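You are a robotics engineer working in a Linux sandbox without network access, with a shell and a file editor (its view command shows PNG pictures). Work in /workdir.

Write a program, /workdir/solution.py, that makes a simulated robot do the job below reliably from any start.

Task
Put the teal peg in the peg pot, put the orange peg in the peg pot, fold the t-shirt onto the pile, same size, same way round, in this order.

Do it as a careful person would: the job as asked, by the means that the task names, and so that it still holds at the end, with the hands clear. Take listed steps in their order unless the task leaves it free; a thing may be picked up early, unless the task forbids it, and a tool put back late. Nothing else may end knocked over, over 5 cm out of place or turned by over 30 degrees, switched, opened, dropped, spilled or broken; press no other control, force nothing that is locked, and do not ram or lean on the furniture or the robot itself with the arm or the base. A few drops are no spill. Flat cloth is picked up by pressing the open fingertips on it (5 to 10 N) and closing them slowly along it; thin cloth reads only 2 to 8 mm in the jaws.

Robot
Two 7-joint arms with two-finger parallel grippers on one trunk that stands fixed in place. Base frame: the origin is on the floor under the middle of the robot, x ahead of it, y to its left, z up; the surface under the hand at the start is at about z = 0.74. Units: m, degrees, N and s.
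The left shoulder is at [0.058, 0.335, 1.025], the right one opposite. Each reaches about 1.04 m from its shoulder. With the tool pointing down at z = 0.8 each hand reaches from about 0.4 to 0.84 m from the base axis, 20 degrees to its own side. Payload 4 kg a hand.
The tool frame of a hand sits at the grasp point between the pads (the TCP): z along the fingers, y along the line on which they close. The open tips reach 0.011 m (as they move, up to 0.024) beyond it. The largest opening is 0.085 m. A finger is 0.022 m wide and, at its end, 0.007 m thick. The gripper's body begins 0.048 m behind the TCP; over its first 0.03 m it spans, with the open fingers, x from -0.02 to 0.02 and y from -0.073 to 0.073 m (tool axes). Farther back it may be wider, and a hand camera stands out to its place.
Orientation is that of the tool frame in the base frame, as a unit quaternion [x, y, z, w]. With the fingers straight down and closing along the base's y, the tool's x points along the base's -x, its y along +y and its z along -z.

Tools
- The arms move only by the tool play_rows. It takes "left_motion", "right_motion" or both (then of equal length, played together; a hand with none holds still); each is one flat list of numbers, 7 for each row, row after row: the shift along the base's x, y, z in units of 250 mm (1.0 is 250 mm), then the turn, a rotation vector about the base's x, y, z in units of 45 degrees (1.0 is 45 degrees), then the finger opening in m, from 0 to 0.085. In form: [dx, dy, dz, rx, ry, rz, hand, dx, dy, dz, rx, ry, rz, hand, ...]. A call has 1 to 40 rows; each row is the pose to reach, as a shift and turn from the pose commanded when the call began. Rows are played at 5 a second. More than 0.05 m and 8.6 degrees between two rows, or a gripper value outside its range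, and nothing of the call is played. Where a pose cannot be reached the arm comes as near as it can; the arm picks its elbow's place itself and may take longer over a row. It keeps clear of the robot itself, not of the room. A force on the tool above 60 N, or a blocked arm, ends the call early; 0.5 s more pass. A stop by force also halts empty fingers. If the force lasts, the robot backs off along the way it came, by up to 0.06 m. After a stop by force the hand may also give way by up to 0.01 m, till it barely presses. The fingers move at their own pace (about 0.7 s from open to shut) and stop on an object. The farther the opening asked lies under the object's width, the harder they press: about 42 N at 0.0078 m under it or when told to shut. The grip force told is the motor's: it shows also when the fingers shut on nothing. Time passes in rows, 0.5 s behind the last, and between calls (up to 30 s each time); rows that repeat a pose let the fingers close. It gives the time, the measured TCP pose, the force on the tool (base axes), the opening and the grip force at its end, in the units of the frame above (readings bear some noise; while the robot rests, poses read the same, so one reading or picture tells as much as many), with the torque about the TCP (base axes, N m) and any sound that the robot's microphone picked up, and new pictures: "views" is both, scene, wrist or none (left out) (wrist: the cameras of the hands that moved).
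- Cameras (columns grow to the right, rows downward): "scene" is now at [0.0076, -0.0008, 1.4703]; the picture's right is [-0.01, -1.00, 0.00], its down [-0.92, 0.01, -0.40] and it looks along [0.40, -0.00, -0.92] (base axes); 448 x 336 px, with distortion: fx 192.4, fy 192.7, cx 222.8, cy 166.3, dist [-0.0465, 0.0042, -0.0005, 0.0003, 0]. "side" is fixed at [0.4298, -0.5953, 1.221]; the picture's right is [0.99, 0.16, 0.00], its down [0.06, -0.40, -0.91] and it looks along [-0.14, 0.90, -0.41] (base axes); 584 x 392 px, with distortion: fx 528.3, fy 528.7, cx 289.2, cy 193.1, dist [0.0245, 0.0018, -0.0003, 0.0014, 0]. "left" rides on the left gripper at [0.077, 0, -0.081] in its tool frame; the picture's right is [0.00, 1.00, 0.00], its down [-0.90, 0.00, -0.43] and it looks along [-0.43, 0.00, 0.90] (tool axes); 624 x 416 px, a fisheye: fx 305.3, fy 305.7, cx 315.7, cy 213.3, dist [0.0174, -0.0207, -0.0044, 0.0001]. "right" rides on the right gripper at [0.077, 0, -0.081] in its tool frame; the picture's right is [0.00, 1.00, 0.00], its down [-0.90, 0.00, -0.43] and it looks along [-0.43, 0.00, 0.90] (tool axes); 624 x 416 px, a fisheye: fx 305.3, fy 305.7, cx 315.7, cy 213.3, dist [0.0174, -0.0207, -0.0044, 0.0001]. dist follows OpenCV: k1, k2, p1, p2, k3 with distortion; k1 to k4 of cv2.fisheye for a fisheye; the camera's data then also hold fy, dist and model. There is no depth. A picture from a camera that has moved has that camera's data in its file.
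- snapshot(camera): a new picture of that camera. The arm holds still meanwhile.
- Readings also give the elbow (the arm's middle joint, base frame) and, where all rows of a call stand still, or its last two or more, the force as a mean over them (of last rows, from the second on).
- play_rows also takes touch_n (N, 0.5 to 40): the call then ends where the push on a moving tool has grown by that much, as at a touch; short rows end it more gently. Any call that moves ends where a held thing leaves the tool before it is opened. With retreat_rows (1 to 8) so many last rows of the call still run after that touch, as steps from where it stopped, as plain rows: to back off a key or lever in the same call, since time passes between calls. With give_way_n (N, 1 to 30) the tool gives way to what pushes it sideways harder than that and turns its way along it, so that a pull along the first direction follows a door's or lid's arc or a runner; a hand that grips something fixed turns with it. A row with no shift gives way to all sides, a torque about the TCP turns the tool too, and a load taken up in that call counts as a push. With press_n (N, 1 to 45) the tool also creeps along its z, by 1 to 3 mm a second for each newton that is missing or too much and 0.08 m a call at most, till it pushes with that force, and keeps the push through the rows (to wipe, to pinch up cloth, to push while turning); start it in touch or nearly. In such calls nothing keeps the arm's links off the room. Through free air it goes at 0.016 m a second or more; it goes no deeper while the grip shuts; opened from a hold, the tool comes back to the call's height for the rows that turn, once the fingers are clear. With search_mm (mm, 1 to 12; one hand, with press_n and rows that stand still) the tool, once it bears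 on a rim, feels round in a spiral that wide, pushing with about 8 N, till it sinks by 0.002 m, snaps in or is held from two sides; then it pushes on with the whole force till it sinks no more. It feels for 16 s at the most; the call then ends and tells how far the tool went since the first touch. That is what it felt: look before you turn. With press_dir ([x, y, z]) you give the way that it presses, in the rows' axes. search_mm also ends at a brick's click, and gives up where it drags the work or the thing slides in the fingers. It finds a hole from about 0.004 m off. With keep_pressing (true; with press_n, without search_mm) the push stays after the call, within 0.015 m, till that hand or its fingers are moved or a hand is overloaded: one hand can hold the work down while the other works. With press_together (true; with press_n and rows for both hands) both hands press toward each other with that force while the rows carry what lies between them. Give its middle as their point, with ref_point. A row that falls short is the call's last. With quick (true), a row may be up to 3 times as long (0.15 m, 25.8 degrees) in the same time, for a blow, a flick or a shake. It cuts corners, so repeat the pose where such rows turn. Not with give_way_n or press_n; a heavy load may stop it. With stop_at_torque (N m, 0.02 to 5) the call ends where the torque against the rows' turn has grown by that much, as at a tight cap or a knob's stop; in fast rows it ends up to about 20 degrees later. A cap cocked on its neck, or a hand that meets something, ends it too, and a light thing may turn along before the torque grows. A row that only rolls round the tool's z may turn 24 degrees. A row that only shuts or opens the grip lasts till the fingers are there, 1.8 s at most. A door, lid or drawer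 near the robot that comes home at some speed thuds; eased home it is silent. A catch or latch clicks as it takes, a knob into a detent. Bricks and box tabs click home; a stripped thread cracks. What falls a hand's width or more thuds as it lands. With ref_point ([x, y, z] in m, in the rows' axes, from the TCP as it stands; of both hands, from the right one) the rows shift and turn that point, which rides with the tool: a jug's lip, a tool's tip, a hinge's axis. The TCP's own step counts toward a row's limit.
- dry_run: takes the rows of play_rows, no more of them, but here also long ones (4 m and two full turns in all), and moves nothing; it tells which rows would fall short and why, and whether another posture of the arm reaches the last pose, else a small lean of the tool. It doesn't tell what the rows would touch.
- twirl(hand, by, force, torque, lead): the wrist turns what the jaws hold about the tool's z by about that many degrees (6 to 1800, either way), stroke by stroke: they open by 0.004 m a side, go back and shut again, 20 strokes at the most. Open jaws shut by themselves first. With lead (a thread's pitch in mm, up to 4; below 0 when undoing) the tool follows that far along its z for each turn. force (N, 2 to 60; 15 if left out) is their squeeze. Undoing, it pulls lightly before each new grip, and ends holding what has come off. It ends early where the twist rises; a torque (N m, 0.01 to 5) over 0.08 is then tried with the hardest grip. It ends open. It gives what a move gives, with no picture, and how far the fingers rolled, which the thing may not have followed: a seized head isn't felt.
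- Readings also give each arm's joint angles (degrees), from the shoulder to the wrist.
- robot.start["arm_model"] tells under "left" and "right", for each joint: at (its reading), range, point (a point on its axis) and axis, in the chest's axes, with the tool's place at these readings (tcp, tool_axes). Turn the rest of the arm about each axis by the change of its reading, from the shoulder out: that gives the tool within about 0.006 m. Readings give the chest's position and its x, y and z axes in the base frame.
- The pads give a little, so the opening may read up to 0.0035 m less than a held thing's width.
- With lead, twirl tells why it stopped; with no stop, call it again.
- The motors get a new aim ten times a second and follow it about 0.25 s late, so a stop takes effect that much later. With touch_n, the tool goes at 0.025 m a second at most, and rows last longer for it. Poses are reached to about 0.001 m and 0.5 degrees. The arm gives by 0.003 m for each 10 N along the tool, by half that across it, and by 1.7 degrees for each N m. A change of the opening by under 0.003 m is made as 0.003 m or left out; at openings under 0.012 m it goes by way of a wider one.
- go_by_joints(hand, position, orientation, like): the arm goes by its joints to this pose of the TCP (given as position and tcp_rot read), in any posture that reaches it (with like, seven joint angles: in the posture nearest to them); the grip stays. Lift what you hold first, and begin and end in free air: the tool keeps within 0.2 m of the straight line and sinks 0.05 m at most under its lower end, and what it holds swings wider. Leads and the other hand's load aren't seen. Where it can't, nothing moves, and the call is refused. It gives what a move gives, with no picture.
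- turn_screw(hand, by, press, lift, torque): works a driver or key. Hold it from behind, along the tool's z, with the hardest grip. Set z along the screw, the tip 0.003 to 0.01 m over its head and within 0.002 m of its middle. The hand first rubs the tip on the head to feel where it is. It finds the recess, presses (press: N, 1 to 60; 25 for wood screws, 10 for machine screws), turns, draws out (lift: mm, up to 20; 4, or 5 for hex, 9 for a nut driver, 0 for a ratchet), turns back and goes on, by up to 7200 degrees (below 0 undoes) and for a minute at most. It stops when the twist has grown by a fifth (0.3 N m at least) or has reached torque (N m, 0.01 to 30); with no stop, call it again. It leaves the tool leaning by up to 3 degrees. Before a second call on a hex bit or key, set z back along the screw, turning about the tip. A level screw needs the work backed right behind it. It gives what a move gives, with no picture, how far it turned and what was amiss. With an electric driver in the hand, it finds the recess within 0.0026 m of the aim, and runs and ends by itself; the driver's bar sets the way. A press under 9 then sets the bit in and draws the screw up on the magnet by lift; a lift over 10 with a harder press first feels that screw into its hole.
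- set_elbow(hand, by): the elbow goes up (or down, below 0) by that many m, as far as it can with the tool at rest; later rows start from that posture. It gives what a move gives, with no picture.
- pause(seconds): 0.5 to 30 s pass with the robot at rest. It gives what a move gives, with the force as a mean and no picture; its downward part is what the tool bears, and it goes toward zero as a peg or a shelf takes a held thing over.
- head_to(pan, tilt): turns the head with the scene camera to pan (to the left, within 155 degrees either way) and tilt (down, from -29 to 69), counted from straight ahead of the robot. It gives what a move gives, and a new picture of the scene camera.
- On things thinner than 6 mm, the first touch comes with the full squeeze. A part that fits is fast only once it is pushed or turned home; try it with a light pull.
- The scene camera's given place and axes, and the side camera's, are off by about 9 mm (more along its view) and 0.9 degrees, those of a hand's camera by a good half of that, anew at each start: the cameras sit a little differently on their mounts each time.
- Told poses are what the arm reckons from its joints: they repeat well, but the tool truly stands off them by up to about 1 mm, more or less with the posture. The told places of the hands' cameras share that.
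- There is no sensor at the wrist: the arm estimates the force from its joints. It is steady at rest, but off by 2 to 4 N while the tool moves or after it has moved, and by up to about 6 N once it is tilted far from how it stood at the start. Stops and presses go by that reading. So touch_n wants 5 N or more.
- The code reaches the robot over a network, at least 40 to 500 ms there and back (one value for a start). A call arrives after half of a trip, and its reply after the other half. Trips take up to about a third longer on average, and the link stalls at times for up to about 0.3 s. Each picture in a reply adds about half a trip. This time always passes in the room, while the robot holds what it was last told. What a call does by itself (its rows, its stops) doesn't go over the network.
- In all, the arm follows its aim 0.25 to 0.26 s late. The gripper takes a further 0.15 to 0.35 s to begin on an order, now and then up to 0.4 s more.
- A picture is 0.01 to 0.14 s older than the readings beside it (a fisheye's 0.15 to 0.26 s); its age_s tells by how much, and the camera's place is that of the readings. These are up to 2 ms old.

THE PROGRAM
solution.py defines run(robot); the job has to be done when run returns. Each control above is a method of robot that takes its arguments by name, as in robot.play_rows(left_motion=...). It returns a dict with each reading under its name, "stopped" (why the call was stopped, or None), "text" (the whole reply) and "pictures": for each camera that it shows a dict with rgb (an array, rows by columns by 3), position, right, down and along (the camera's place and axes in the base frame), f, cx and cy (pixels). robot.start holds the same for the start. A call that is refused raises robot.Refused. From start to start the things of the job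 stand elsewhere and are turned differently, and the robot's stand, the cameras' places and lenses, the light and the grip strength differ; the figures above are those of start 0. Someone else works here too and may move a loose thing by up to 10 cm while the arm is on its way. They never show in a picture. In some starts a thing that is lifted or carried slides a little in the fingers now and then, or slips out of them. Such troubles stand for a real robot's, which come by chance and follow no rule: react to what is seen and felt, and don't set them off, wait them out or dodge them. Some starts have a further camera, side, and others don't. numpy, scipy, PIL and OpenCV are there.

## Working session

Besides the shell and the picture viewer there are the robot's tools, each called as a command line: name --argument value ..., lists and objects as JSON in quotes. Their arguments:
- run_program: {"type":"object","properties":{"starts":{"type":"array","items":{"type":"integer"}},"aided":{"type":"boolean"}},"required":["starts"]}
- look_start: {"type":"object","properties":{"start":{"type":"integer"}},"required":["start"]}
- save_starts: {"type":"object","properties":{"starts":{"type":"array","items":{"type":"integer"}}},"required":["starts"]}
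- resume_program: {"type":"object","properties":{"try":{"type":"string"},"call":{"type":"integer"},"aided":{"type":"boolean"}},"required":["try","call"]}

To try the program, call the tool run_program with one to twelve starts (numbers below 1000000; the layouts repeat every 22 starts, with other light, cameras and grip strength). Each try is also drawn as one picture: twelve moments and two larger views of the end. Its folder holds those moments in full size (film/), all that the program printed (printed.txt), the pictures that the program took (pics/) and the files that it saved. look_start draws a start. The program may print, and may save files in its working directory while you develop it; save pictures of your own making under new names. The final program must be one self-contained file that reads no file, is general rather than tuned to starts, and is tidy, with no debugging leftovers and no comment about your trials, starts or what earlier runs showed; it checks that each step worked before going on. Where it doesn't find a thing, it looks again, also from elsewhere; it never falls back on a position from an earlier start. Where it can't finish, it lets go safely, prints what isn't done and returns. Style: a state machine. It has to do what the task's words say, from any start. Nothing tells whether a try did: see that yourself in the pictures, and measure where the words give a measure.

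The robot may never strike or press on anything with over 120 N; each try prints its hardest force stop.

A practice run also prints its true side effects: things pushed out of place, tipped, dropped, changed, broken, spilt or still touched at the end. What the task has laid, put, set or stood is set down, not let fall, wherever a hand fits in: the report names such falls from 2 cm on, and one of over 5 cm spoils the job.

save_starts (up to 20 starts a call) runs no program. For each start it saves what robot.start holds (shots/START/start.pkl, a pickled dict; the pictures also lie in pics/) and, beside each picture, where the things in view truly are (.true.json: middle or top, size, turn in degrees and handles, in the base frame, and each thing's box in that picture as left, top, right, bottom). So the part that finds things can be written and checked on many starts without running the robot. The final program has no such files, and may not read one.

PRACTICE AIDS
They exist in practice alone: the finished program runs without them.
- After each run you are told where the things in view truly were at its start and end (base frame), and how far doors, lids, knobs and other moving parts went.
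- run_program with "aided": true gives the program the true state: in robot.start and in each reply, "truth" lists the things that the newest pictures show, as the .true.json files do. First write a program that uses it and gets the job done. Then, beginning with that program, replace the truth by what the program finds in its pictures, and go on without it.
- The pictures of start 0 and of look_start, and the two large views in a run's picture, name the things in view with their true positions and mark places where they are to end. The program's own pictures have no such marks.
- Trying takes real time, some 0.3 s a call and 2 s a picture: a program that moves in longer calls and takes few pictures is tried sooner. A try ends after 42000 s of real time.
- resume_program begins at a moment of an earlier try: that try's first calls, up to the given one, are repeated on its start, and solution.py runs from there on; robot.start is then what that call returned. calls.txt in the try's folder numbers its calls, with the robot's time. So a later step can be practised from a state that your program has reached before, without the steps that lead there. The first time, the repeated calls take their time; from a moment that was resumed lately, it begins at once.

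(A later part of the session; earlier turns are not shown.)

```bash
cd /workdir; ls; wc -l src/*.py dev/*.py; cat src/00_head.py src/10_motion.py
```

```text
dev
old
pics
runs
shots
solution.py
src
start0
tmp
    23 src/00_head.py
   253 src/10_motion.py
   220 src/20_vision.py
   174 src/30_things.py
   173 src/40_scene.py
   185 src/50_handling.py
   133 src/55_folding.py
   103 src/57_stacking.py
   175 src/60_job.py
    24 dev/across.py
    16 dev/allpics.py
   122 dev/base.py
    10 dev/bites.py
    10 dev/cache.py
    26 dev/dbg.py
    12 dev/e1.py
    27 dev/e2.py
    80 dev/e3.py
    63 dev/exp.py
    30 dev/fake.py
   149 dev/fake2.py
    20 dev/fakeres.py
    13 dev/fin.py
    35 dev/final.py
    27 dev/folds.py
    19 dev/folds2.py
   102 dev/foot.py
    32 dev/hmap.py
    31 dev/kin.py
    19 dev/lib.py
    39 dev/looks.py
    19 dev/mont.py
    12 dev/neck.py
    27 dev/pins.py
    15 dev/plan.py
    20 dev/shrink.py
    12 dev/sides.py
    20 dev/v1.py
    24 dev/v2.py
    19 dev/v3.py
     4 dev/var.py
    16 dev/vw.py
  2533 total
"""Puts the teal and the orange peg into the peg pot, then folds the t-shirt onto the pile.

The job is a state machine (see Job). Each state looks, acts, checks what came of it and
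names the state to go on with. Lengths are in m and angles in degrees, in the base frame.
"""
import math
from collections import Counter
from contextlib import suppress
from dataclasses import dataclass, replace
from itertools import product

import cv2
import numpy as np
from scipy import ndimage, stats
from scipy.spatial.transform import Rotation as Rot


class Stuck(Exception):
    """The job can't go on; the text tells why."""


class Slipped(Exception):
    """A hand missed the cloth or lost it."""


# ---------------------------------------------------------------- motion

HANDS = ("left", "right")
SIDE = {"left": 1.0, "right": -1.0}
OTHER = {"left": "right", "right": "left"}
UPPER_ARM, FOREARM, HAND_LENGTH = 0.4207, 0.3144, 0.3095
WRIST_REACH, WRIST_ROLL = 0.712, 135
FINGER_WIDTH, FINGER_THICKNESS = 0.022, 0.007
OPEN = 0.085
UP = np.array([0.0, 0.0, 1.0])
UPRIGHT = np.zeros(2)


def unit(degrees):
    return np.array([math.cos(math.radians(degrees)), math.sin(math.radians(degrees))])


def heading(v):
    return math.degrees(math.atan2(v[1], v[0]))


def wrap(angle, period=360.0):
    return (angle + period / 2) % period - period / 2


def at(xy, z):
    return np.array([xy[0], xy[1], z], float)


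def both(make):
    return {hand: make(hand) for hand in HANDS}


def tip_reach(opening):
    """How far the fingertips stand out beyond the TCP; the fingers swing on links."""
    return math.sqrt(0.0575 ** 2 - (opening / 2 - 0.0055) ** 2) - 0.033


TIPS = UP * tip_reach(0.0)


@dataclass(frozen=True, eq=False)
class Pose:
    """A tool pose. The fingers point down, then lean by |lean| degrees toward `lean`.

    yaw turns the tool about the vertical: the camera sits toward yaw + 180 degrees
    and the jaws close along yaw + 90 degrees. It is not wrapped, as the wrist isn't endless.
    """
    pos: np.ndarray
    yaw: float
    lean: np.ndarray
    grip: float

    @classmethod
    def bringing(cls, carried, point, yaw, lean, grip):
        """The pose that brings `carried`, a point of the tool frame, to `point`."""
        pose = cls(np.array(point, float), yaw, np.array(lean, float), grip)
        return pose.moved(-pose.rot.apply(carried))

    @property
    def rot(self):
        tilt = Rot.from_rotvec([self.lean[1], -self.lean[0], 0.0], degrees=True)
        return tilt * Rot.from_euler("z", self.yaw, degrees=True) * Rot.from_quat([0, 1, 0, 0])

    @property
    def fingers(self):
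        return self.rot.apply(UP)

    @property
    def tips(self):
        return self.pos + self.rot.apply(TIPS)

    def but(self, **changes):
        return replace(self, **changes)

    def moved(self, shift):
        return replace(self, pos=self.pos + shift)

    def toward(self, other, t):
        return Pose(self.pos + (other.pos - self.pos) * t, self.yaw + (other.yaw - self.yaw) * t,
                    self.lean + (other.lean - self.lean) * t, self.grip + (other.grip - self.grip) * t)


class Arms:
    """Moves the hands through poses and keeps track of what they were told."""

    REST = np.array([0.35, 0.52, 1.06])
    REST_JOINTS = [-32.0, 6.0, 0.0, 98.0, 0.0, 76.0, 0.0]

    def __init__(self, robot):
        self.robot = robot
        self.reading = robot.start
        chest = np.array(robot.start["chest position"])
        self.shoulder = both(lambda hand: chest + robot.start["arm_model"][hand]["point"][1])
        self.pose = both(lambda hand: self.resting(hand).but(
            yaw=self.easy_yaw(hand, self.reading[hand + "_position"]) - SIDE[hand] * self.joints(hand)[6]))
        self.pose = both(self.measured)

    def joints(self, hand):
        return self.reading[hand + "_joint angles"]

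    def width(self, hand):
        return self.reading[hand + "_gripper_width"]

    def push(self, hand):
        """How hard the hand bears down."""
        return self.reading[hand + "_wrist_force"][2]

    def measured(self, hand):
        rot = Rot.from_quat(self.reading[hand + "_tcp_rot"])
        fingers = rot.apply(UP)
        lean = unit(heading(fingers)) * math.degrees(math.acos(np.clip(-fingers[2], -1, 1)))
        upright = Rot.from_rotvec([-lean[1], lean[0], 0.0], degrees=True) * rot
        told = self.pose[hand]
        yaw = told.yaw + wrap(heading(upright.apply([-1, 0, 0])) - told.yaw)
        return Pose(np.array(self.reading[hand + "_position"]), yaw, lean, told.grip)

    def nearest(self, point):
        return min(HANDS, key=lambda hand: np.linalg.norm(point[:2] - self.shoulder[hand][:2]))

    def bearing(self, hand, point):
        return heading(np.asarray(point)[:2] - self.shoulder[hand][:2])

    def easy_yaw(self, hand, point):
        """The yaw that has the wrist in the middle of its roll."""
        return 180 + self.bearing(hand, point)

    def yaw_closing(self, hand, point, closing, like=None):
        """A yaw within the wrist's roll whose jaws close along that heading, as near to `like` as can be."""
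        easy = self.easy_yaw(hand, point)
        nearest = easy + wrap(closing - 90 - easy, 180)
        yaws = [yaw for yaw in (nearest, nearest - 180, nearest + 180) if abs(yaw - easy) <= WRIST_ROLL]
        return min(yaws, key=lambda yaw: abs(yaw - (easy if like is None else like)))

    def reaches(self, hand, pose):
        """Whether the wrist is within the arm's span and need not bend past its stop."""
        wrist = pose.pos - HAND_LENGTH * pose.fingers - self.shoulder[hand]
        span = np.linalg.norm(wrist)
        if not 0.28 < span <= WRIST_REACH:
            return False
        crook = math.acos((FOREARM ** 2 + span ** 2 - UPPER_ARM ** 2) / (2 * FOREARM * span))
        slope = math.asin(wrist[2] / span) - crook
        forearm = at(unit(heading(wrist)) * math.cos(slope), math.sin(slope))
        return forearm @ pose.fingers > math.cos(math.radians(100))

    def reaching(self, hand, point, yaw, grip, lean=UPRIGHT, carried=TIPS):
        """The pose with the fingertips at point, leaning along the arm as far as the reach asks."""
        out, easy = unit(self.bearing(hand, point)), self.easy_yaw(hand, point)
        yaw = np.clip(yaw, easy - WRIST_ROLL, easy + WRIST_ROLL)
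        for extra in sorted(range(-30, 80, 2), key=abs):
            pose = Pose.bringing(carried, point, yaw, lean + out * extra, grip)
            if self.reaches(hand, pose):
                return pose
        raise Stuck(f"the {hand} hand can't reach {np.round(point, 2)}")

    def raised(self, height, poses):
        """These poses, that much higher."""
        return {hand: self.reaching(hand, pose.tips + UP * height, pose.yaw, pose.grip, pose.lean)
                for hand, pose in poses.items()}

    def rising(self, hands, level):
        """The way straight up from where these hands are, toward that level."""
        return {hand: self.raised(np.clip(level - self.pose[hand].pos[2], 0, 0.12), {hand: self.pose[hand]})[hand]
                for hand in hands}

    def standing(self, hand, point, yaw, opening, lean=UPRIGHT):
        """The pose with both open fingertips on the level of point.

        It leans across the jaws only, and turns from yaw where the reach asks for more than that.
        """
        slack = self.easy_yaw(hand, point) - yaw
        for turn in range(0, WRIST_ROLL + 1, 5):
            turned = yaw + np.clip(slack, -turn, turn)
            for tilt in sorted(range(-46 - turn // 4, 35, 2), key=lambda tilt: abs(tilt - lean @ unit(turned))):
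                corner = UP * FINGER_WIDTH / 2 * abs(math.sin(math.radians(tilt)))
                pose = Pose.bringing(UP * tip_reach(opening), point + corner, turned, unit(turned) * tilt, opening)
                if self.reaches(hand, pose):
                    return pose
        raise Stuck(f"the {hand} hand can't reach {np.round(point, 2)}")

    def resting(self, hand):
        pos = self.REST * [1, SIDE[hand], 1]
        return Pose(pos, self.easy_yaw(hand, pos), UPRIGHT, OPEN)

    def rest(self, *hands):
        """Draws hands up and aside, and brings their arms into the posture with the elbow up."""
        for hand in hands:
            if self.wound_up(hand) and self.pose[hand].pos[2] > 0.95:
                self.unwind(hand)
        self.move(self.rising(hands, 1.0), {hand: self.resting(hand) for hand in hands})
        for hand in hands:
            if self.wound_up(hand):
                self.unwind(hand)

    def make_way_for(self, hand):
        if np.linalg.norm(self.pose[OTHER[hand]].pos - self.resting(OTHER[hand]).pos) > 0.02:
            self.rest(OTHER[hand])

    def wound_up(self, hand):
        """Whether the upper arm or the wrist has rolled far from its middle."""
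        return abs(self.joints(hand)[2]) > 45 or abs(self.joints(hand)[6]) > 125

    def unwind(self, hand):
        pose = self.resting(hand)
        try:
            self.reading = self.robot.go_by_joints(hand=hand, position=pose.pos.tolist(),
                                                   orientation=pose.rot.as_quat().tolist(), like=self.REST_JOINTS)
        except self.robot.Refused:
            return
        self.pose[hand] = pose.but(grip=self.pose[hand].grip)
        self.pose[hand] = self.measured(hand)

    def move(self, *stations, step=0.045, views=None, **options):
        """Goes through stations ({hand: Pose}, optionally with "step") and tells whether it got to the last."""
        hands = [hand for hand in HANDS if any(hand in station for station in stations)]
        now = {hand: self.pose[hand] for hand in hands}
        path = []
        for station in stations:
            goal = {hand: station.get(hand, now[hand]) for hand in hands}
            count = max(self.rows_between(now[hand], goal[hand], station.get("step", step)) for hand in hands)
            path += [{hand: now[hand].toward(goal[hand], k / count) for hand in hands} for k in range(1, count + 1)]
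            now = goal
        for first in range(0, len(path), 40):
            if views and first + 40 >= len(path):
                options["views"] = views
            if not self.play(path[first:first + 40], dict(options)):
                return False
        return True

    @staticmethod
    def rows_between(a, b, step):
        turn = math.hypot(np.linalg.norm(b.lean - a.lean), b.yaw - a.yaw) + np.linalg.norm(b.lean - a.lean) * 0.4
        return max(1, math.ceil(np.linalg.norm(b.pos - a.pos) / step), math.ceil(turn / 8.2))

    def play(self, path, options):
        for hand in path[0]:
            origin, rows = self.pose[hand], []
            back = origin.rot.inv()
            for station in path:
                pose = station[hand]
                rows += [*((pose.pos - origin.pos) / 0.25), *((pose.rot * back).as_rotvec(degrees=True) / 45),
                         min(max(pose.grip, 0.0), OPEN)]
            options[hand + "_motion"] = [round(float(value), 6) for value in rows]
        self.reading = self.robot.play_rows(**options)
        self.pose.update(path[-1])
        arrived = not self.reading["stopped"] and "out of reach" not in self.reading["text"] and all(
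            np.linalg.norm(pose.pos - self.reading[hand + "_position"]) < 0.015 for hand, pose in path[-1].items())
        if not arrived:
            for hand in path[-1]:
                self.pose[hand] = self.measured(hand)
        return arrived
```

```bash
cd /workdir; cat src/20_vision.py src/30_things.py
```

```text
# ---------------------------------------------------------------- pictures

TABLE = 0.74

# Colours by log(red / green) and log(blue / green), both counted from the table's wood.
COLOURS = {
    "wood": lambda r, b: (abs(r) < 0.075) & (abs(b) < 0.09),
    "yellow": lambda r, b: (b < -0.24) & (r > -0.2) & (r < 0.06 - 0.2 * b),
    "orange": lambda r, b: (b < -0.14) & (r > 0.08 - 0.25 * b) & (r < 0.32 - 0.6 * b),
    "red": lambda r, b: (r > 0.3) & (b > 0.1),
    "teal": lambda r, b: (r < -0.5) & (b > 0.12) & (b < 0.2 - 0.25 * r),
    "blue": lambda r, b: (r < -0.3) & (b > 0.42) & (r > -0.9),
    "slate": lambda r, b: (abs(r + 0.27) < 0.08) & (abs(b - 0.36) < 0.07),
}


@dataclass(frozen=True, eq=False)
class Frame:
    """Level axes: `ahead` points along the angle and `left` a quarter turn further."""
    origin: np.ndarray
    angle: float

    @property
    def ahead(self):
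        return unit(self.angle)

    @property
    def left(self):
        return unit(self.angle + 90)

    def point(self, ahead, left):
        return self.origin + np.multiply.outer(ahead, self.ahead) + np.multiply.outer(left, self.left)

    def local(self, points):
        return (np.asarray(points) - self.origin) @ np.array([self.ahead, self.left]).T


@dataclass(frozen=True, eq=False)
class Box:
    """A level rectangle, whose length lies along its frame."""
    frame: Frame
    length: float
    width: float

    @property
    def centre(self):
        return self.frame.origin

    def distance(self, points):
        """How far points lie outside it; below zero for those inside."""
        beyond = abs(self.frame.local(points)) - [self.length / 2, self.width / 2]
        return np.linalg.norm(np.maximum(beyond, 0), axis=-1) + np.minimum(beyond.max(axis=-1), 0)


class Outline:
    """The closed border of a patch in the base frame, as evenly spaced points."""
    SPACING = 0.001

    def __init__(self, points, hidden):
        ring = np.vstack([points, points[:1]])
        way = np.concatenate([[0], np.cumsum(np.linalg.norm(np.diff(ring, axis=0), axis=1))])
        steps = np.linspace(0, way[-1], max(8, int(way[-1] / self.SPACING)), endpoint=False)
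        self.points = np.stack([np.interp(steps, way, ring[:, k]) for k in (0, 1)], -1)
        self.hidden = np.interp(steps, way[:-1], hidden) > 0.5
        self.polygon = self.points.astype(np.float32)
        moments = cv2.moments(self.polygon * 1000)
        self.area = moments["m00"] / 1e6
        self.centre = np.array([moments["m10"], moments["m01"]]) / max(moments["m00"], 1e-9) / 1000

    def holds(self, point):
        return cv2.pointPolygonTest(self.polygon, (float(point[0]), float(point[1])), False) > 0

    def box(self, angle):
        """The box around it that lies along angle."""
        frame = Frame(self.centre, angle)
        local = frame.local(self.points)
        low, high = local.min(axis=0), local.max(axis=0)
        return Box(Frame(frame.point(*(low + high) / 2), angle), *(high - low))

    def tightest_box(self):
        angle = cv2.minAreaRect(self.polygon)[2]
        return max(self.box(angle), self.box(angle + 90), key=lambda box: box.length)

    def long_axis(self):
        moments = cv2.moments(cv2.convexHull(self.polygon * 1000))
        return math.degrees(math.atan2(2 * moments["mu11"], moments["mu20"] - moments["mu02"])) / 2


class Photo:
    """A picture and its camera.

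    wood is about the tint in which this camera shows the table. offset corrects the
    camera's place, in the picture's axes. From the row that shows the point
    `fingertips` downward, a hand's picture counts as hidden.
    """

    def __init__(self, picture, wood=np.zeros(2), offset=np.zeros(3), fingertips=None):
        self.data = picture
        self.axes = np.array([picture["right"], picture["down"], picture["along"]], float)
        self.position = np.array(picture["position"]) + offset @ self.axes
        self.rgb = cv2.GaussianBlur(picture["rgb"].astype(np.float32), (0, 0), 0.7)
        logs = np.log(self.rgb + 4)
        self.raw_tint = logs[..., [0, 2]] - logs[..., [1]]
        self.bright = self.rgb[..., 1] > 70
        for spread in (0.08, 0.06, 0.05):
            near = (np.linalg.norm(self.raw_tint - wood, axis=-1) < spread) & self.bright
            if near.sum() > 500:
                wood = np.median(self.raw_tint[near], axis=0)
        self.tint = np.moveaxis(self.raw_tint - wood, -1, 0)
        self.lit = self.rgb.max(axis=-1) > 40
        rows, columns = np.indices(self.lit.shape)
        self.clear = np.ones_like(self.lit)
        if fingertips is not None:
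            self.clear = ((np.hypot(columns - picture["cx"], rows - picture["cy"]) < 1.03 * picture["f"])
                          & (rows < self.project(fingertips)[1] - 5))

    def project(self, points):
        """The pixels at which points of the base frame show."""
        x, y, z = np.moveaxis((np.asarray(points, float) - self.position) @ self.axes.T, -1, 0)
        k = self.data["dist"]
        if self.data["model"] == "fisheye":
            radius = np.hypot(x, y) + 1e-12
            angle = np.minimum(np.arctan2(radius, z), 1.5)
            scale = angle * np.polyval([*k[::-1], 1], angle ** 2) / radius
            u, v = x * scale, y * scale
        else:
            x, y = x / np.maximum(z, 1e-3), y / np.maximum(z, 1e-3)
            square = np.minimum(x * x + y * y, 4.0)
            scale = np.polyval([k[4], k[1], k[0], 1], square)
            u = x * scale + 2 * k[2] * x * y + k[3] * (square + 2 * x * x)
            v = y * scale + 2 * k[3] * x * y + k[2] * (square + 2 * y * y)
        return np.stack([self.data["f"] * u + self.data["cx"], self.data["fy"] * v + self.data["cy"]], -1)

    def ground(self, pixels, height):
        """Where the lines of sight through pixels meet the level plane at that height."""
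        data = self.data
        lens = np.array([[data["f"], 0, data["cx"]], [0, data["fy"], data["cy"]], [0, 0, 1]], float)
        undistort = cv2.fisheye.undistortPoints if data["model"] == "fisheye" else cv2.undistortPoints
        flat = undistort(np.asarray(pixels, float).reshape(-1, 1, 2), lens, np.array(data["dist"], float))[:, 0]
        rays = np.column_stack([np.clip(flat, -10, 10), np.ones(len(flat))]) @ self.axes
        return self.position[:2] + rays[:, :2] * ((height - self.position[2]) / np.minimum(rays[:, 2:], -0.2))

    def mask(self, *colours):
        return self.lit & np.any([COLOURS[colour](*self.tint) for colour in colours], axis=0)

    def outlines(self, colour, height, join=3, trim=1):
        """The patches of a colour, laid on the level plane at that height; the largest first."""
        mask = cv2.morphologyEx((self.mask(colour) & self.clear).astype(np.uint8), cv2.MORPH_CLOSE, disc(join))
        mask = cv2.morphologyEx(mask, cv2.MORPH_OPEN, disc(trim))
        return trace(mask, self.clear, lambda pixels: self.ground(pixels, height))

    def sample(self, layer, points):
        pixels = self.project(points).astype(np.float32)
        return cv2.remap(layer.astype(np.float32), pixels[..., 0], pixels[..., 1], cv2.INTER_LINEAR)

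    def shows(self, mask, points):
        return self.sample(mask, points) > 0.5

    def commonest_tint(self, points):
        tints = self.sample(self.raw_tint, points)[self.shows(self.bright, points)]
        alike = np.linalg.norm(tints[:, None] - tints[::5], axis=-1) < 0.04
        return np.median(tints[alike[:, alike.sum(axis=0).argmax()]], axis=0)


def level_grid(centre, half, count, height):
    """A square of points about centre; the rows run along x."""
    steps = np.linspace(-half, half, count)
    x, y = np.meshgrid(centre[0] + steps, centre[1] + steps)
    return np.dstack([x, y, np.full_like(x, height)])


def trace(mask, clear, to_ground):
    """The outlines of a mask's patches; where they border on what isn't clear, they are hidden."""
    blind = cv2.dilate((~clear).astype(np.uint8), disc(5), borderType=cv2.BORDER_CONSTANT, borderValue=1)
    fine = cv2.resize(mask.astype(np.uint8) * 255, None, fx=3, fy=3, interpolation=cv2.INTER_LINEAR) > 100
    found = []
    for border in cv2.findContours(fine.astype(np.uint8), cv2.RETR_EXTERNAL, cv2.CHAIN_APPROX_NONE)[0]:
        if len(border) >= 16:
            columns, rows = border[:, 0].T
            cells = ndimage.gaussian_filter1d((border[:, 0] - 1) / 3, 2, axis=0, mode="wrap")
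            found.append(Outline(to_ground(cells), blind[rows // 3, columns // 3]))
    return sorted(found, key=lambda outline: -outline.area)


def disc(size):
    return cv2.getStructuringElement(cv2.MORPH_ELLIPSE, (size, size))


def mount_offset(picture, pose, opening):
    """How far a hand's camera sits from its told place, judged by the fingertips that it shows.

    Also gives how clearly the faintest edge of the fingertips stands out from what lies behind.
    """
    photo = Photo(picture)
    tip, front = tip_reach(opening), FINGER_WIDTH / 2
    edges = []
    for side in (1, -1):
        inner, outer = side * opening / 2, side * (opening / 2 + FINGER_THICKNESS)
        corners = np.array([[front, outer, tip - 0.008], [front, outer, tip], [front, inner, tip],
                            [-front, inner, tip], [-front, inner, tip - 0.015]])[::side]
        edges += [np.linspace(a, b, 8)[1:-1] for a, b in zip(corners, corners[1:])]
    points = pose.pos + pose.rot.apply(np.concatenate(edges)).reshape(len(edges), -1, 3)
    along = np.diff(photo.project(points[:, [0, -1]]), axis=1)
    outward = along[..., ::-1] * [-1, 1] / np.linalg.norm(along, axis=-1, keepdims=True)
    light = np.log(photo.rgb[..., 0] + 30)

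    def contrast(offsets, gap):
        pixels = photo.project(points - (offsets @ photo.axes)[..., None, None, :])
        outside, inside = (ndimage.map_coordinates(light, np.moveaxis((pixels + s * outward)[..., ::-1], -1, 0),
                                                   order=1, mode="nearest") for s in (gap, -gap))
        return np.clip(outside - inside, -0.4, 0.6).mean(axis=-1)

    best = np.zeros(3)
    for span, count, gap in ((0.016, 33, 3.0), (0.002, 11, 2.0), (0.0006, 7, 1.2)):
        steps = np.linspace(-span, span, count)
        offsets = best + np.stack(np.meshgrid(steps, steps, steps), -1).reshape(-1, 3)
        best = offsets[contrast(offsets, gap).mean(axis=-1).argmax()]
    return best, contrast(best, 3.0).min()


# ---------------------------------------------------------------- the things on the table

PEGS = ("teal", "orange")
CLOTH = TABLE + 0.004
NEAREST_WORK = 0.31
PEG_LENGTH, PEG_WIDTH, PEG_MIDDLE = 0.076, 0.022, TABLE + 0.013
POT_FLOOR, POT_RIM = TABLE + 0.010, TABLE + 0.046
MAT_TOP = TABLE + 0.006
PILE_SIDE, PILE_TOP = TABLE + 0.042, TABLE + 0.051
PILE_BOARD = 0.02


def find_table(photo):
    """The table's top; its frame looks from the front edge to the back."""
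    patches = photo.outlines("wood", TABLE, join=3, trim=7)
    if not patches or patches[0].area < 0.25:
        return None
    hull = cv2.convexHull(patches[0].polygon)[:, 0].astype(float)
    ring = cv2.approxPolyDP(hull.astype(np.float32), 0.012, True)[:, 0].astype(float)
    sides = [(a, b) for a, b in zip(ring, np.roll(ring, -1, axis=0))
             if unit(heading(b - a) + 90) @ a > 0]
    if not sides:
        return None
    a, b = max(sides, key=lambda side: np.linalg.norm(side[1] - side[0]))
    return patches[0].box(heading(b - a) + 90)


def patches_in(photo, colour, height, region, but=None, **shaping):
    """The patches of a colour whose middles lie in one box and well clear of another."""
    return [outline for outline in photo.outlines(colour, height, **shaping)
            if region.distance(outline.centre) < 0 and (but is None or but.distance(outline.centre) > 0.03)]


def spot(photo, colour, height, region, least_area, but=None):
    patches = patches_in(photo, colour, height, region, but)
    return patches[0] if patches and patches[0].area > least_area else None


def find_peg(photo, colour, table):
    for outline in patches_in(photo, colour, PEG_MIDDLE, table, join=7, trim=2):
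        box = outline.box(outline.long_axis())
        if not outline.hidden.any() and abs(box.length - PEG_LENGTH) < 0.016 and 0.012 < box.width < 0.04:
            return box
    return None


def find_pot(photo, table, pile):
    outline = spot(photo, "red", POT_RIM, table, 0.006, pile)
    return outline.tightest_box() if outline and not outline.hidden.any() else None


def find_mat(photo, table):
    patches = patches_in(photo, "slate", MAT_TOP, table, join=3, trim=5)
    return patches[0].tightest_box() if patches and patches[0].area > 0.004 else None


def find_pile(photo, table):
    """The pile's top shirt; its frame looks toward the collar, which lies away from the print."""
    outline = spot(photo, "blue", PILE_SIDE, table, 0.02)
    if outline is None or outline.hidden.any():
        return None
    box = outline.tightest_box()
    prints = [patch for patch in photo.outlines("red", PILE_TOP) if box.distance(patch.centre) < -0.02]
    if not prints:
        return None
    turn = 180 if box.frame.local(prints[0].centre)[0] > 0 else 0
    return Box(Frame(box.centre, wrap(box.frame.angle + turn)), box.length, box.width)


def find_shirt(photos, centre, height):
    """The outline of the yellow cloth about centre, from pictures that may each show a part of it."""
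    cell, half = 0.0015, 260
    points = level_grid(centre, half * cell, 2 * half + 1, height)
    clear = np.array([photo.shows(photo.clear, points) for photo in photos])
    yellow = np.array([photo.shows(photo.mask("yellow"), points) for photo in photos]) & clear
    mask = (yellow.any(axis=0) & (yellow | ~clear).all(axis=0)).astype(np.uint8)
    mask = cv2.morphologyEx(cv2.morphologyEx(mask, cv2.MORPH_CLOSE, disc(5)), cv2.MORPH_OPEN, disc(3))
    found = trace(mask, clear.any(axis=0), lambda cells: centre + (cells - half) * cell)
    return found[0] if found and found[0].area > 0.01 else None


def farthest_corners(outline, across):
    """Where to grip the two corners that lie farthest apart, best along `across`."""
    hull = cv2.convexHull(outline.polygon, returnPoints=False)[:, 0]
    points = outline.points[hull]
    inward = ndimage.uniform_filter1d(outline.points, 81, axis=0, mode="wrap")[hull] - points
    sharpness = np.linalg.norm(inward, axis=1)
    spans = points[:, None] - points
    score = np.linalg.norm(spans, axis=-1) + 0.15 * spans @ across + 0.7 * (sharpness[:, None] + sharpness)
    pair = np.unravel_index(score.argmax(), score.shape)
    return {hand: beside_corner(outline, hull[index], inward[index]) for hand, index in zip(HANDS, pair)}


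def beside_corner(outline, index, inward):
    """A frame on the straighter edge of a corner of the cloth, a little way from it, that looks into the cloth."""
    corner = outline.points[index]
    edges = [outline.points.take(index + way * np.arange(8, 80), axis=0, mode="wrap") for way in (1, -1)]
    edge = min(edges, key=lambda edge: np.linalg.svd(edge - edge.mean(axis=0), compute_uv=False)[1])[:50]
    line = Frame(edge.mean(axis=0), heading(edge[25:].mean(axis=0) - edge[:25].mean(axis=0)))
    return Frame(line.point(line.local(corner)[0] + 0.023, 0), line.angle + 90 * np.sign(line.left @ inward))


class Spread:
    """Cloth that lies spread out, measured in a frame that looks along it from its near end."""

    def __init__(self, outline, frame):
        self.outline = outline
        self.frame = Frame(frame.point(frame.local(outline.points)[:, 0].min(), 0), frame.angle)
        self.local = self.frame.local(outline.points)
        self.length, self.span = np.ptp(self.local, axis=0)

    def extreme(self, way, ahead=(-1, 1), left=(-1, 1)):
        """The point (ahead, left) that lies farthest along `way` within those bounds."""
        inside = ((self.local >= [ahead[0], left[0]]) & (self.local <= [ahead[1], left[1]])).all(axis=1)
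        return self.local[np.where(inside, self.local @ way, self.local @ way - 10).argmax()]

    def side(self, sign, ahead):
        """How far out the left (+1) or right (-1) edge lies at that distance from the near end."""
        return sign * self.extreme([0, sign], ahead=(ahead - 0.003, ahead + 0.003))[1]

    def end(self, sign, left):
        """Where the far (+1) or near (-1) end lies at that distance from the middle line."""
        return self.extreme([sign, 0], left=(left - 0.003, left + 0.003))[0]

    def centred(self, first, last):
        """Measured anew from the line midway between its sides, taken over that share of its length."""
        spread = self
        for _ in range(2):
            ahead = np.linspace(first, last, 15) * spread.length
            middle = [(spread.side(1, a) - spread.side(-1, a)) / 2 for a in ahead]
            slope = np.clip(stats.siegelslopes(middle, ahead)[0], -0.15, 0.15)
            offset = np.median(middle - slope * ahead)
            frame = Frame(spread.frame.point(0, offset), spread.frame.angle + math.degrees(math.atan(slope)))
            spread = Spread(self.outline, frame)
        return spread

    def neck(self):
        """How far to the left the collar lies, by the two corners with which it stands out from the near end."""
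        lefts = np.arange(-0.11, 0.11, 0.002)
        ends = [self.end(-1, left) for left in lefts]

        def standing_out(middle):
            corners = []
            for sign in (1, -1):
                inside, *corner, outside = np.interp(middle + sign * np.array([0.022, 0.041, 0.045, 0.049, 0.066]), lefts, ends)
                corners.append((inside + outside) / 2 - min(corner))
            return (min(corners) + np.mean(corners)) / 2

        middle = max(np.arange(-0.04, 0.04, 0.001), key=standing_out)
        return middle if standing_out(middle) > 0.004 else 0.0

    def shoulder(self, sign, distance):
        """The frame that looks into the cloth from the left (+1) or right (-1) shoulder, that far from the neck."""
        neck = np.array([self.end(-1, self.neck()), self.neck()])
        spokes = self.local - neck
        spoke = spokes[(abs(np.linalg.norm(spokes, axis=1) - distance) + (sign * spokes[:, 1] < 0)).argmin()]
        return Frame(self.frame.point(*neck + spoke), self.frame.angle + heading(spoke) - sign * 83)

    def through_neck(self):
        """Measured anew from the line that runs from the collar through the middle of the body."""
        neck, belly = self.frame.point(0, self.neck()), self.frame.point(0.8 * self.length, 0)
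        return Spread(self.outline, Frame(neck, self.frame.angle + wrap(heading(belly - neck) - self.frame.angle)))

    def edge(self, sign, through, skew=0):
        """The frame that looks in from the left (+1) or right (-1) edge, along a line through a point."""
        turned = Spread(self.outline, Frame(through, self.frame.angle + skew))
        ahead = turned.frame.local(through)[0]
        return Frame(turned.frame.point(ahead, sign * turned.side(sign, ahead)), turned.frame.angle - 90 * sign)

    def width(self, first, last):
        ahead = np.linspace(first, last, 15) * self.length
        return np.median([self.side(1, a) + self.side(-1, a) for a in ahead])
```

```bash
cd /workdir; cat src/40_scene.py src/50_handling.py
```

```text
# ---------------------------------------------------------------- looking about

CAMERA = np.array([0.077, 0.0, -0.081])
CLEAR_SIGHT = np.array([-math.sin(math.radians(10)), 0.0, math.cos(math.radians(10))])


class Scene:
    """Looks for the things with the head and the hands, and keeps where they were last seen."""

    def __init__(self, robot, arms):
        self.robot, self.arms = robot, arms
        under_hands = (arms.pose["left"].pos + arms.pose["right"].pos)[:2] / 2
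        table = level_grid(under_hands + 0.15 * unit(heading(under_hands)), 0.28, 45, TABLE)
        self.wood = {camera: Photo(robot.start["pictures"][camera]).commonest_tint(table) for camera in ("scene", *HANDS)}
        self.offset = both(lambda hand: np.zeros(3))
        self.clarity = both(lambda hand: 0.15)
        self.table = self.pot = self.mat = self.pile = None
        self.roughly = {}
        self.photos = []

    def photo(self, hand):
        """The hand's newest picture; its fingertips serve to correct the camera's place."""
        picture, pose = self.arms.reading["pictures"][hand], self.arms.measured(hand)
        opening = min(self.arms.width(hand), OPEN)
        if opening > 0.035 and self.clarity[hand] < 0.3:
            offset, clarity = mount_offset(picture, pose, opening)
            if clarity > self.clarity[hand]:
                self.offset[hand], self.clarity[hand] = offset, clarity
        fingertips = pose.pos + pose.rot.apply([FINGER_WIDTH / 2, 0, tip_reach(opening)])
        return Photo(picture, self.wood[hand], self.offset[hand], fingertips)

    def viewpoint(self, hand, point, distance, yaw=None, grip=OPEN):
        """The pose whose camera has point in the middle of what the fingers leave clear."""
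        yaw = self.arms.easy_yaw(hand, point) if yaw is None else yaw
        return self.arms.reaching(hand, point, yaw, grip, carried=CAMERA + distance * CLEAR_SIGHT)

    def look(self, poses):
        """Rises to these poses and gives their pictures."""
        if not self.arms.move(self.arms.rising(poses, 0.92), poses, poses, views="wrist") and not self.arms.reading["pictures"]:
            self.arms.move({hand: self.arms.pose[hand] for hand in poses}, views="wrist")
        self.photos = [self.photo(hand) for hand in poses]
        return self.photos

    def head_photo(self, pan, tilt):
        return Photo(self.robot.head_to(pan=pan, tilt=tilt)["pictures"]["scene"], self.wood["scene"])

    def overview(self):
        """With the arms at rest, notes roughly where everything is."""
        self.arms.rest(*HANDS)
        self.table = self.table or find_table(Photo(self.robot.start["pictures"]["scene"], self.wood["scene"]))
        for pan in (heading(self.table.centre) if self.table else 0, 0, 40, -40):
            photo = self.head_photo(pan, 52)
            table = find_table(photo)
            if table:
                break
        else:
            raise Stuck("no table is in sight")
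        self.table = table
        pile = spot(photo, "blue", PILE_SIDE, table, 0.01)
        beside = pile and pile.tightest_box()
        found = {"pile": pile, "pot": spot(photo, "red", POT_RIM, table, 0.004, beside),
                 "mat": find_mat(photo, table), "shirt": spot(photo, "yellow", TABLE + 0.02, table, 0.01),
                 "teal": spot(photo, "teal", PEG_MIDDLE, table, 0.0001, beside),
                 "orange": spot(photo, "orange", PEG_MIDDLE, table, 0.0001, beside)}
        self.roughly.update({name: outline.centre for name, outline in found.items() if outline})

    def search(self, name, height, distance, find, hand=None, grip=OPEN):
        """Looks closely where a thing was last seen; failing that, with the head and by the other things."""
        for attempt in range(3):
            if attempt:
                self.overview()
            names = [name, "pot", "mat", "shirt"] if attempt or name not in self.roughly else [name]
            for place in [self.roughly[other] for other in dict.fromkeys(names) if other in self.roughly]:
                thing = self.close_in(hand or self.arms.nearest(place), name, at(place, height), distance, find, grip)
                if thing:
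                    return thing
        raise Stuck(f"the {name} can't be found")

    def close_in(self, hand, name, point, distance, find, grip=OPEN):
        """Finds a thing about point, if need be from higher up, and measures it from straight above."""
        self.arms.make_way_for(hand)
        farther = 0.0
        for _ in range(4):
            photo, = self.look({hand: self.viewpoint(hand, point, distance + farther, grip=grip)})
            thing = find(photo)
            if thing:
                self.roughly[name] = thing.centre
                if not farther and np.linalg.norm(thing.centre - point[:2]) < 0.3 * distance:
                    break
                point, farther = at(thing.centre, point[2]), 0.0
            elif farther:
                break
            else:
                farther = 0.14
        return thing

    def peg(self, colour, hand):
        return self.search(colour, PEG_MIDDLE, 0.24, lambda photo: find_peg(photo, colour, self.table), hand)

    def look_at_pot(self, hand=None, grip=OPEN):
        self.pot = self.search("pot", POT_RIM, 0.26, lambda photo: find_pot(photo, self.table, self.pile), hand, grip)

    def pegs_in_pot(self):
        """Where the pegs that are in the pot lie, by their colours."""
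        self.look_at_pot()
        found = {colour: spot(self.photos[0], colour, POT_FLOOR + 0.008, self.pot, 0.0002) for colour in PEGS}
        return {colour: outline.centre for colour, outline in found.items() if outline}

    def look_at_mat(self):
        """The mat under the pot is no obstacle, but a step that spoils a pinch."""
        place = self.roughly.get("mat", self.pot.centre)
        self.mat = self.close_in(self.arms.nearest(place), "mat", at(place, MAT_TOP), 0.36,
                                 lambda photo: find_mat(photo, self.table)) or self.pot

    def look_at_pile(self):
        self.pile = self.search("pile", PILE_TOP, 0.36, lambda photo: find_pile(photo, self.table))

    def heap(self):
        def find(photo):
            outline = find_shirt([photo], photo.ground([[photo.data["cx"], photo.data["cy"] * 0.6]], TABLE)[0], CLOTH)
            return outline if outline and not outline.hidden.any() else None
        return self.search("shirt", CLOTH, 0.36, find)

    def spread(self, frame, length):
        """The shirt that lies about `length` long in that frame; each hand looks at its own side of it."""
        for farther in (0.0, 0.06, 0.06):
            centre = frame.point(length / 2, 0)
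            photos = self.look(both(lambda hand: self.viewpoint(
                hand, at(frame.point(length / 2, SIDE[hand] * 0.135), CLOTH), 0.36 + farther,
                frame.angle + 180 + 90 * SIDE[hand])))
            outline = find_shirt(photos, centre, CLOTH) or self.heap()
            self.roughly["shirt"] = outline.centre
            if not outline.hidden.any():
                break
            frame = Frame(frame.origin + outline.centre - centre, frame.angle)
        return Spread(outline, frame)

    def print_shows(self, outline):
        """Whether the newest pictures show the print, which is on the shirt's front, within that outline."""
        return any(patch.area > 0.0001 and outline.holds(patch.centre)
                   for photo in self.photos for patch in photo.outlines("blue", CLOTH, trim=3))

    def on_pile(self):
        """The outline of the folded shirt, seen from above the pile."""
        hand = self.arms.nearest(self.pile.centre)
        self.arms.make_way_for(hand)
        photos = self.look({hand: self.viewpoint(hand, at(self.pile.centre, PILE_TOP), 0.38)})
        return find_shirt(photos, self.pile.centre, PILE_TOP + 0.012)

    def level(self, point):
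        """The height of what cloth lies on at point."""
        return next((top for box, top in ((self.pile, PILE_TOP), (self.mat, MAT_TOP)) if box and box.distance(point) < 0), TABLE)

    def lane(self, room):
        """The frame, looking away from the robot, that best leaves room for discs (ahead, left, radius)."""
        room = np.array([(ahead, share * left, radius) for ahead, left, radius in room for share in np.linspace(-1, 1, 6)])
        ahead, left = np.meshgrid(np.arange(0.03, 0.3, 0.01) - self.table.length / 2, np.arange(-0.4, 0.4, 0.005))
        origins = self.table.frame.point(ahead.ravel(), left.ravel())
        lanes = []
        for turn in range(-15, 16, 3):
            angle = self.table.frame.angle + turn
            points = origins[:, None] + Frame(np.zeros(2), angle).point(room[:, 0], room[:, 1])
            gap = np.minimum(self.pot.distance(points), self.pile.distance(points) - PILE_BOARD) - room[:, 2]
            reach = np.max([np.linalg.norm(points - self.arms.shoulder[hand][:2], axis=-1) for hand in HANDS], axis=0)
            cost = (400 * np.maximum(0.03 - gap, 0).max(axis=1) ** 2
                    + 2.0 * np.maximum(0.02 - self.mat.distance(points), 0).max(axis=1)
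                    + 10 * np.maximum(self.table.distance(points) + 0.02, 0).max(axis=1)
                    + 10 * np.maximum(NEAREST_WORK - origins[:, 0], 0)
                    + reach.max(axis=1) + 0.006 * abs(turn))
            lanes.append((cost.min(), Frame(origins[cost.argmin()], angle)))
        return min(lanes, key=lambda lane: lane[0])[1]


# ---------------------------------------------------------------- handling

PEG_OPENING, PEG_TIPS = 0.036, TABLE + 0.008
PINCH_OPENING, PINCH_FORCE = 0.03, 8.0
SCOOP_OPENING, SCOOP_BITE, SCOOP_LEAN = 0.05, 0.04, 10
ANY_CLOTH, TWO_LAYERS, ALL_LAYERS = 0.0003, 0.0012, 0.005
HANDS_APART = 0.13


@dataclass(frozen=True, eq=False)
class Grip:
    """An open pose on cloth, and the way from there into the cloth.

    A scooping hand goes that way while it shuts, so that its inner finger stays in place.
    """
    pose: Pose
    inward: np.ndarray
    scoops: bool = False

    @property
    def taken(self):
        """The point of the cloth that will hang from the shut jaws."""
        return self.pose.tips[:2] + self.inward * self.pose.grip / 2

    def shut(self, pose):
        """Where the hand ends that begins to shut at this pose."""
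        if not self.scoops:
            return pose.but(grip=0.0)
        sink = abs(pose.rot.apply([0, pose.grip / 2, 0])[2]) - 0.001
        point = pose.tips + at(self.inward * pose.grip / 2, -sink)
        return Pose.bringing(TIPS, point, pose.yaw, pose.lean + self.inward * 12, 0.0)

    def deeper(self):
        return replace(self, pose=self.pose.but(grip=self.pose.grip + 0.005).moved(at(self.inward * 0.005, 0)))


class Handling:
    """What the hands do to pegs and cloth."""

    def __init__(self, arms, scene):
        self.arms, self.scene = arms, scene

    def holds_peg(self, hand):
        return 0.008 < self.arms.width(hand) < 0.028

    def take_peg(self, hand, peg):
        """Grips a peg across, where the fingers have most room beside the pot, and lifts it.

        Gives the peg's middle in the tool frame, or None if the hand is empty.
        """
        arms = self.arms
        ahead, left = np.meshgrid([-FINGER_WIDTH / 2, 0, FINGER_WIDTH / 2], np.array([-1, 1]) * (PEG_OPENING / 2 + 0.014))

        def merit(shift):
            return min(self.scene.pot.distance(peg.frame.point(ahead + shift, left)).min(), 0.008) - 0.1 * abs(shift)

        point = at(peg.frame.point(max(np.linspace(-0.02, 0.02, 21), key=merit), 0), PEG_TIPS)
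        outward = arms.easy_yaw(hand, point) + 25 * SIDE[hand]
        grip = arms.standing(hand, point, arms.yaw_closing(hand, point, peg.frame.angle + 90, outward), PEG_OPENING)
        if arms.move(arms.raised(0.1, {hand: grip}), arms.raised(0.03, {hand: grip})):
            if arms.move({hand: grip}, step=0.01, touch_n=12) or arms.pose[hand].pos[2] < grip.pos[2] + 0.003:
                arms.move({hand: grip.but(grip=0.0)})
        if not (arms.pose[hand].grip == 0 and self.holds_peg(hand)):
            self.let_go({hand: PEG_OPENING})
            return None
        middle = grip.rot.inv().apply(at(peg.centre, PEG_MIDDLE) - grip.pos)
        arms.move(arms.raised(0.1, {hand: arms.pose[hand]}))
        return middle if self.holds_peg(hand) else None

    def set_peg(self, hand, middle, taken):
        """Sets the held peg, whose middle is given in the tool frame, down in the freer half of the pot."""
        arms, pot = self.arms, self.scene.pot
        place = max((pot.frame.point(ahead, 0) for ahead in (0.02, -0.02)),
                    key=lambda place: min([np.linalg.norm(place - other) for other in taken], default=0))
        yaw = arms.yaw_closing(hand, place, pot.frame.angle, arms.easy_yaw(hand, place))
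        floor = arms.reaching(hand, at(place, POT_FLOOR + 0.008), yaw, 0.0, arms.pose[hand].lean, middle)
        if not (arms.move(arms.raised(0.09, {hand: floor}), arms.raised(0.05, {hand: floor})) and self.holds_peg(hand)):
            return False
        arms.move({hand: floor.moved(UP * -0.008)}, step=0.01, touch_n=8)
        if arms.pose[hand].pos[2] > floor.pos[2] + 0.025:
            arms.move(arms.raised(0.09, {hand: floor}))
            return False
        self.let_go({hand: arms.width(hand) + 0.009})
        return True

    def let_go(self, openings):
        opened = {hand: self.arms.pose[hand].but(grip=opening) for hand, opening in openings.items()}
        self.arms.move(opened)
        self.arms.move(self.arms.raised(0.1, opened))

    def put_down(self):
        """Lowers whatever the hands still hold till it lies, and lets go of it."""
        arms = self.arms
        shut = {hand: pose for hand, pose in arms.pose.items() if pose.grip == 0}
        if shut:
            arms.move({hand: pose.moved(UP * min(self.scene.level(pose.tips[:2]) + 0.01 - pose.tips[2], 0))
                       for hand, pose in shut.items()}, touch_n=10)
            self.let_go({hand: PEG_OPENING for hand in shut})

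    def holds_cloth(self, hand, least=ANY_CLOTH):
        return self.arms.pose[hand].grip == 0 and self.arms.width(hand) > least

    def at_edge(self, hand, edge, bite, like=None, lean=UPRIGHT, opening=PINCH_OPENING):
        """The grip that closes across an edge; `edge` is a frame on it that looks into the cloth."""
        point = edge.point(bite - opening / 2, 0)
        yaw = self.arms.yaw_closing(hand, point, edge.angle, like)
        pose = self.arms.standing(hand, at(point, self.scene.level(edge.origin) - 0.001), yaw, opening, lean)
        return Grip(pose, edge.ahead)

    def around_edge(self, hand, edge, level):
        """The grip that takes all layers of a thick edge; it leans so that its outer finger is the lower."""
        point = edge.point(SCOOP_BITE - SCOOP_OPENING / 2, 0)
        yaw = self.arms.yaw_closing(hand, point, edge.angle)
        corners = [[x * FINGER_WIDTH / 2, y * (SCOOP_OPENING / 2 + FINGER_THICKNESS), tip_reach(SCOOP_OPENING)]
                   for x in (-1, 1) for y in (-1, 1)]
        for sideways in sorted(range(-50, 51, 2), key=abs):
            pose = Pose(at(point, level), yaw, edge.ahead * SCOOP_LEAN + edge.left * sideways, SCOOP_OPENING)
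            tips = pose.rot.apply(corners)
            grip = Grip(pose.moved(at(-tips.mean(axis=0), -tips[:, 2].min() - 0.001)), edge.ahead, scoops=True)
            if self.arms.reaches(hand, grip.pose) and self.arms.reaches(hand, grip.shut(grip.pose)):
                return grip
        raise Stuck(f"the {hand} hand can't reach {np.round(point, 2)}")

    def has_room(self, grips):
        """Whether the hands stay clear of each other, and their fingers of the pot."""
        poses = [grip.pose for grip in grips.values()]
        bodies = [pose.tips - np.outer([0.08, 0.2, 0.33], pose.fingers) for pose in poses]
        if len(bodies) > 1 and np.linalg.norm(bodies[0][:, None] - bodies[1], axis=-1).min() < HANDS_APART:
            return False
        fingers = [pose.tips + pose.rot.apply([x * FINGER_WIDTH / 2, y * (pose.grip / 2 + 0.02), -z * 0.045])
                   for pose in poses for x in (-1, 1) for y in (-1, 0, 1) for z in (0, 1)]
        return self.scene.pot.distance(np.array(fingers)[:, :2]).min() > 0.002

    def pinch(self, grips, approach=0.11, least=TWO_LAYERS):
        """Presses the open fingertips on the cloth and shuts them; a hand that gets too little tries farther in.

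        Gives the grips as they were made.
        """
        arms, grips = self.arms, dict(grips)
        poses = {hand: grip.pose for hand, grip in grips.items()}
        if not (self.has_room(grips) and arms.move(arms.raised(approach, poses), arms.raised(0.03, poses))):
            raise Slipped
        idle = {hand: arms.push(hand) for hand in poses}
        for _ in range(3):
            arms.move(arms.raised(0.006, poses), poses)
            pressing = {hand: pose.moved(UP * 0.0003 * max(arms.push(hand) - idle[hand] - PINCH_FORCE, -6))
                        for hand, pose in poses.items()}
            shut = {hand: grips[hand].shut(pose) for hand, pose in pressing.items()}
            settling = [shut, shut] if any(grip.scoops for grip in grips.values()) else []
            arms.move(pressing, shut, *settling, step=0.005)
            empty = [hand for hand in poses if not self.holds_cloth(hand, least)]
            if not empty:
                return grips
            grips.update({hand: grips[hand].deeper() for hand in empty})
            poses = {hand: grips[hand].pose for hand in empty}
            arms.move({hand: arms.pose[hand].moved(UP * 0.008) for hand in empty}, arms.raised(0.015, poses))
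        self.let_go({hand: PINCH_OPENING for hand in grips})
        raise Slipped

    def carry(self, *stations, step=0.045):
        """Takes pinched cloth through stations, and checks that it is still held at the last."""
        if not (self.arms.move(*stations, step=step) and all(self.holds_cloth(hand) for hand in stations[-1])):
            raise Slipped

    def swing(self, ends, height):
        """Folds: takes pinched edges over in flat arcs, which leave the cloth slack, to these poses."""
        def on_arc(hand, phase):
            start, end = self.arms.pose[hand], ends[hand]
            pose = start.toward(end, (1 - math.cos(phase)) / 2)
            rise = height * np.linalg.norm(end.tips - start.tips) / 2 * math.sin(phase)
            return self.arms.reaching(hand, pose.tips + UP * rise, pose.yaw, 0.0, pose.lean)

        phases = np.linspace(0, math.pi, 7)[1:-1]
        self.carry(*[{hand: on_arc(hand, phase) for hand in ends} for phase in phases], ends, step=0.04)

    def release(self, sweeps):
        """Opens, and sweeps the edges that stood up in the jaws flat by these level shifts."""
        opened, swept = {}, {}
        for hand, sweep in sweeps.items():
            pose = self.arms.pose[hand].but(grip=PINCH_OPENING)
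            opened[hand] = pose = pose.moved(UP * abs(pose.rot.apply([0, pose.grip / 2, 0])[2]))
            swept[hand] = self.arms.reaching(hand, pose.tips + sweep, pose.yaw, pose.grip, pose.lean)
        self.arms.move(opened, swept, self.arms.raised(0.05, swept))
```

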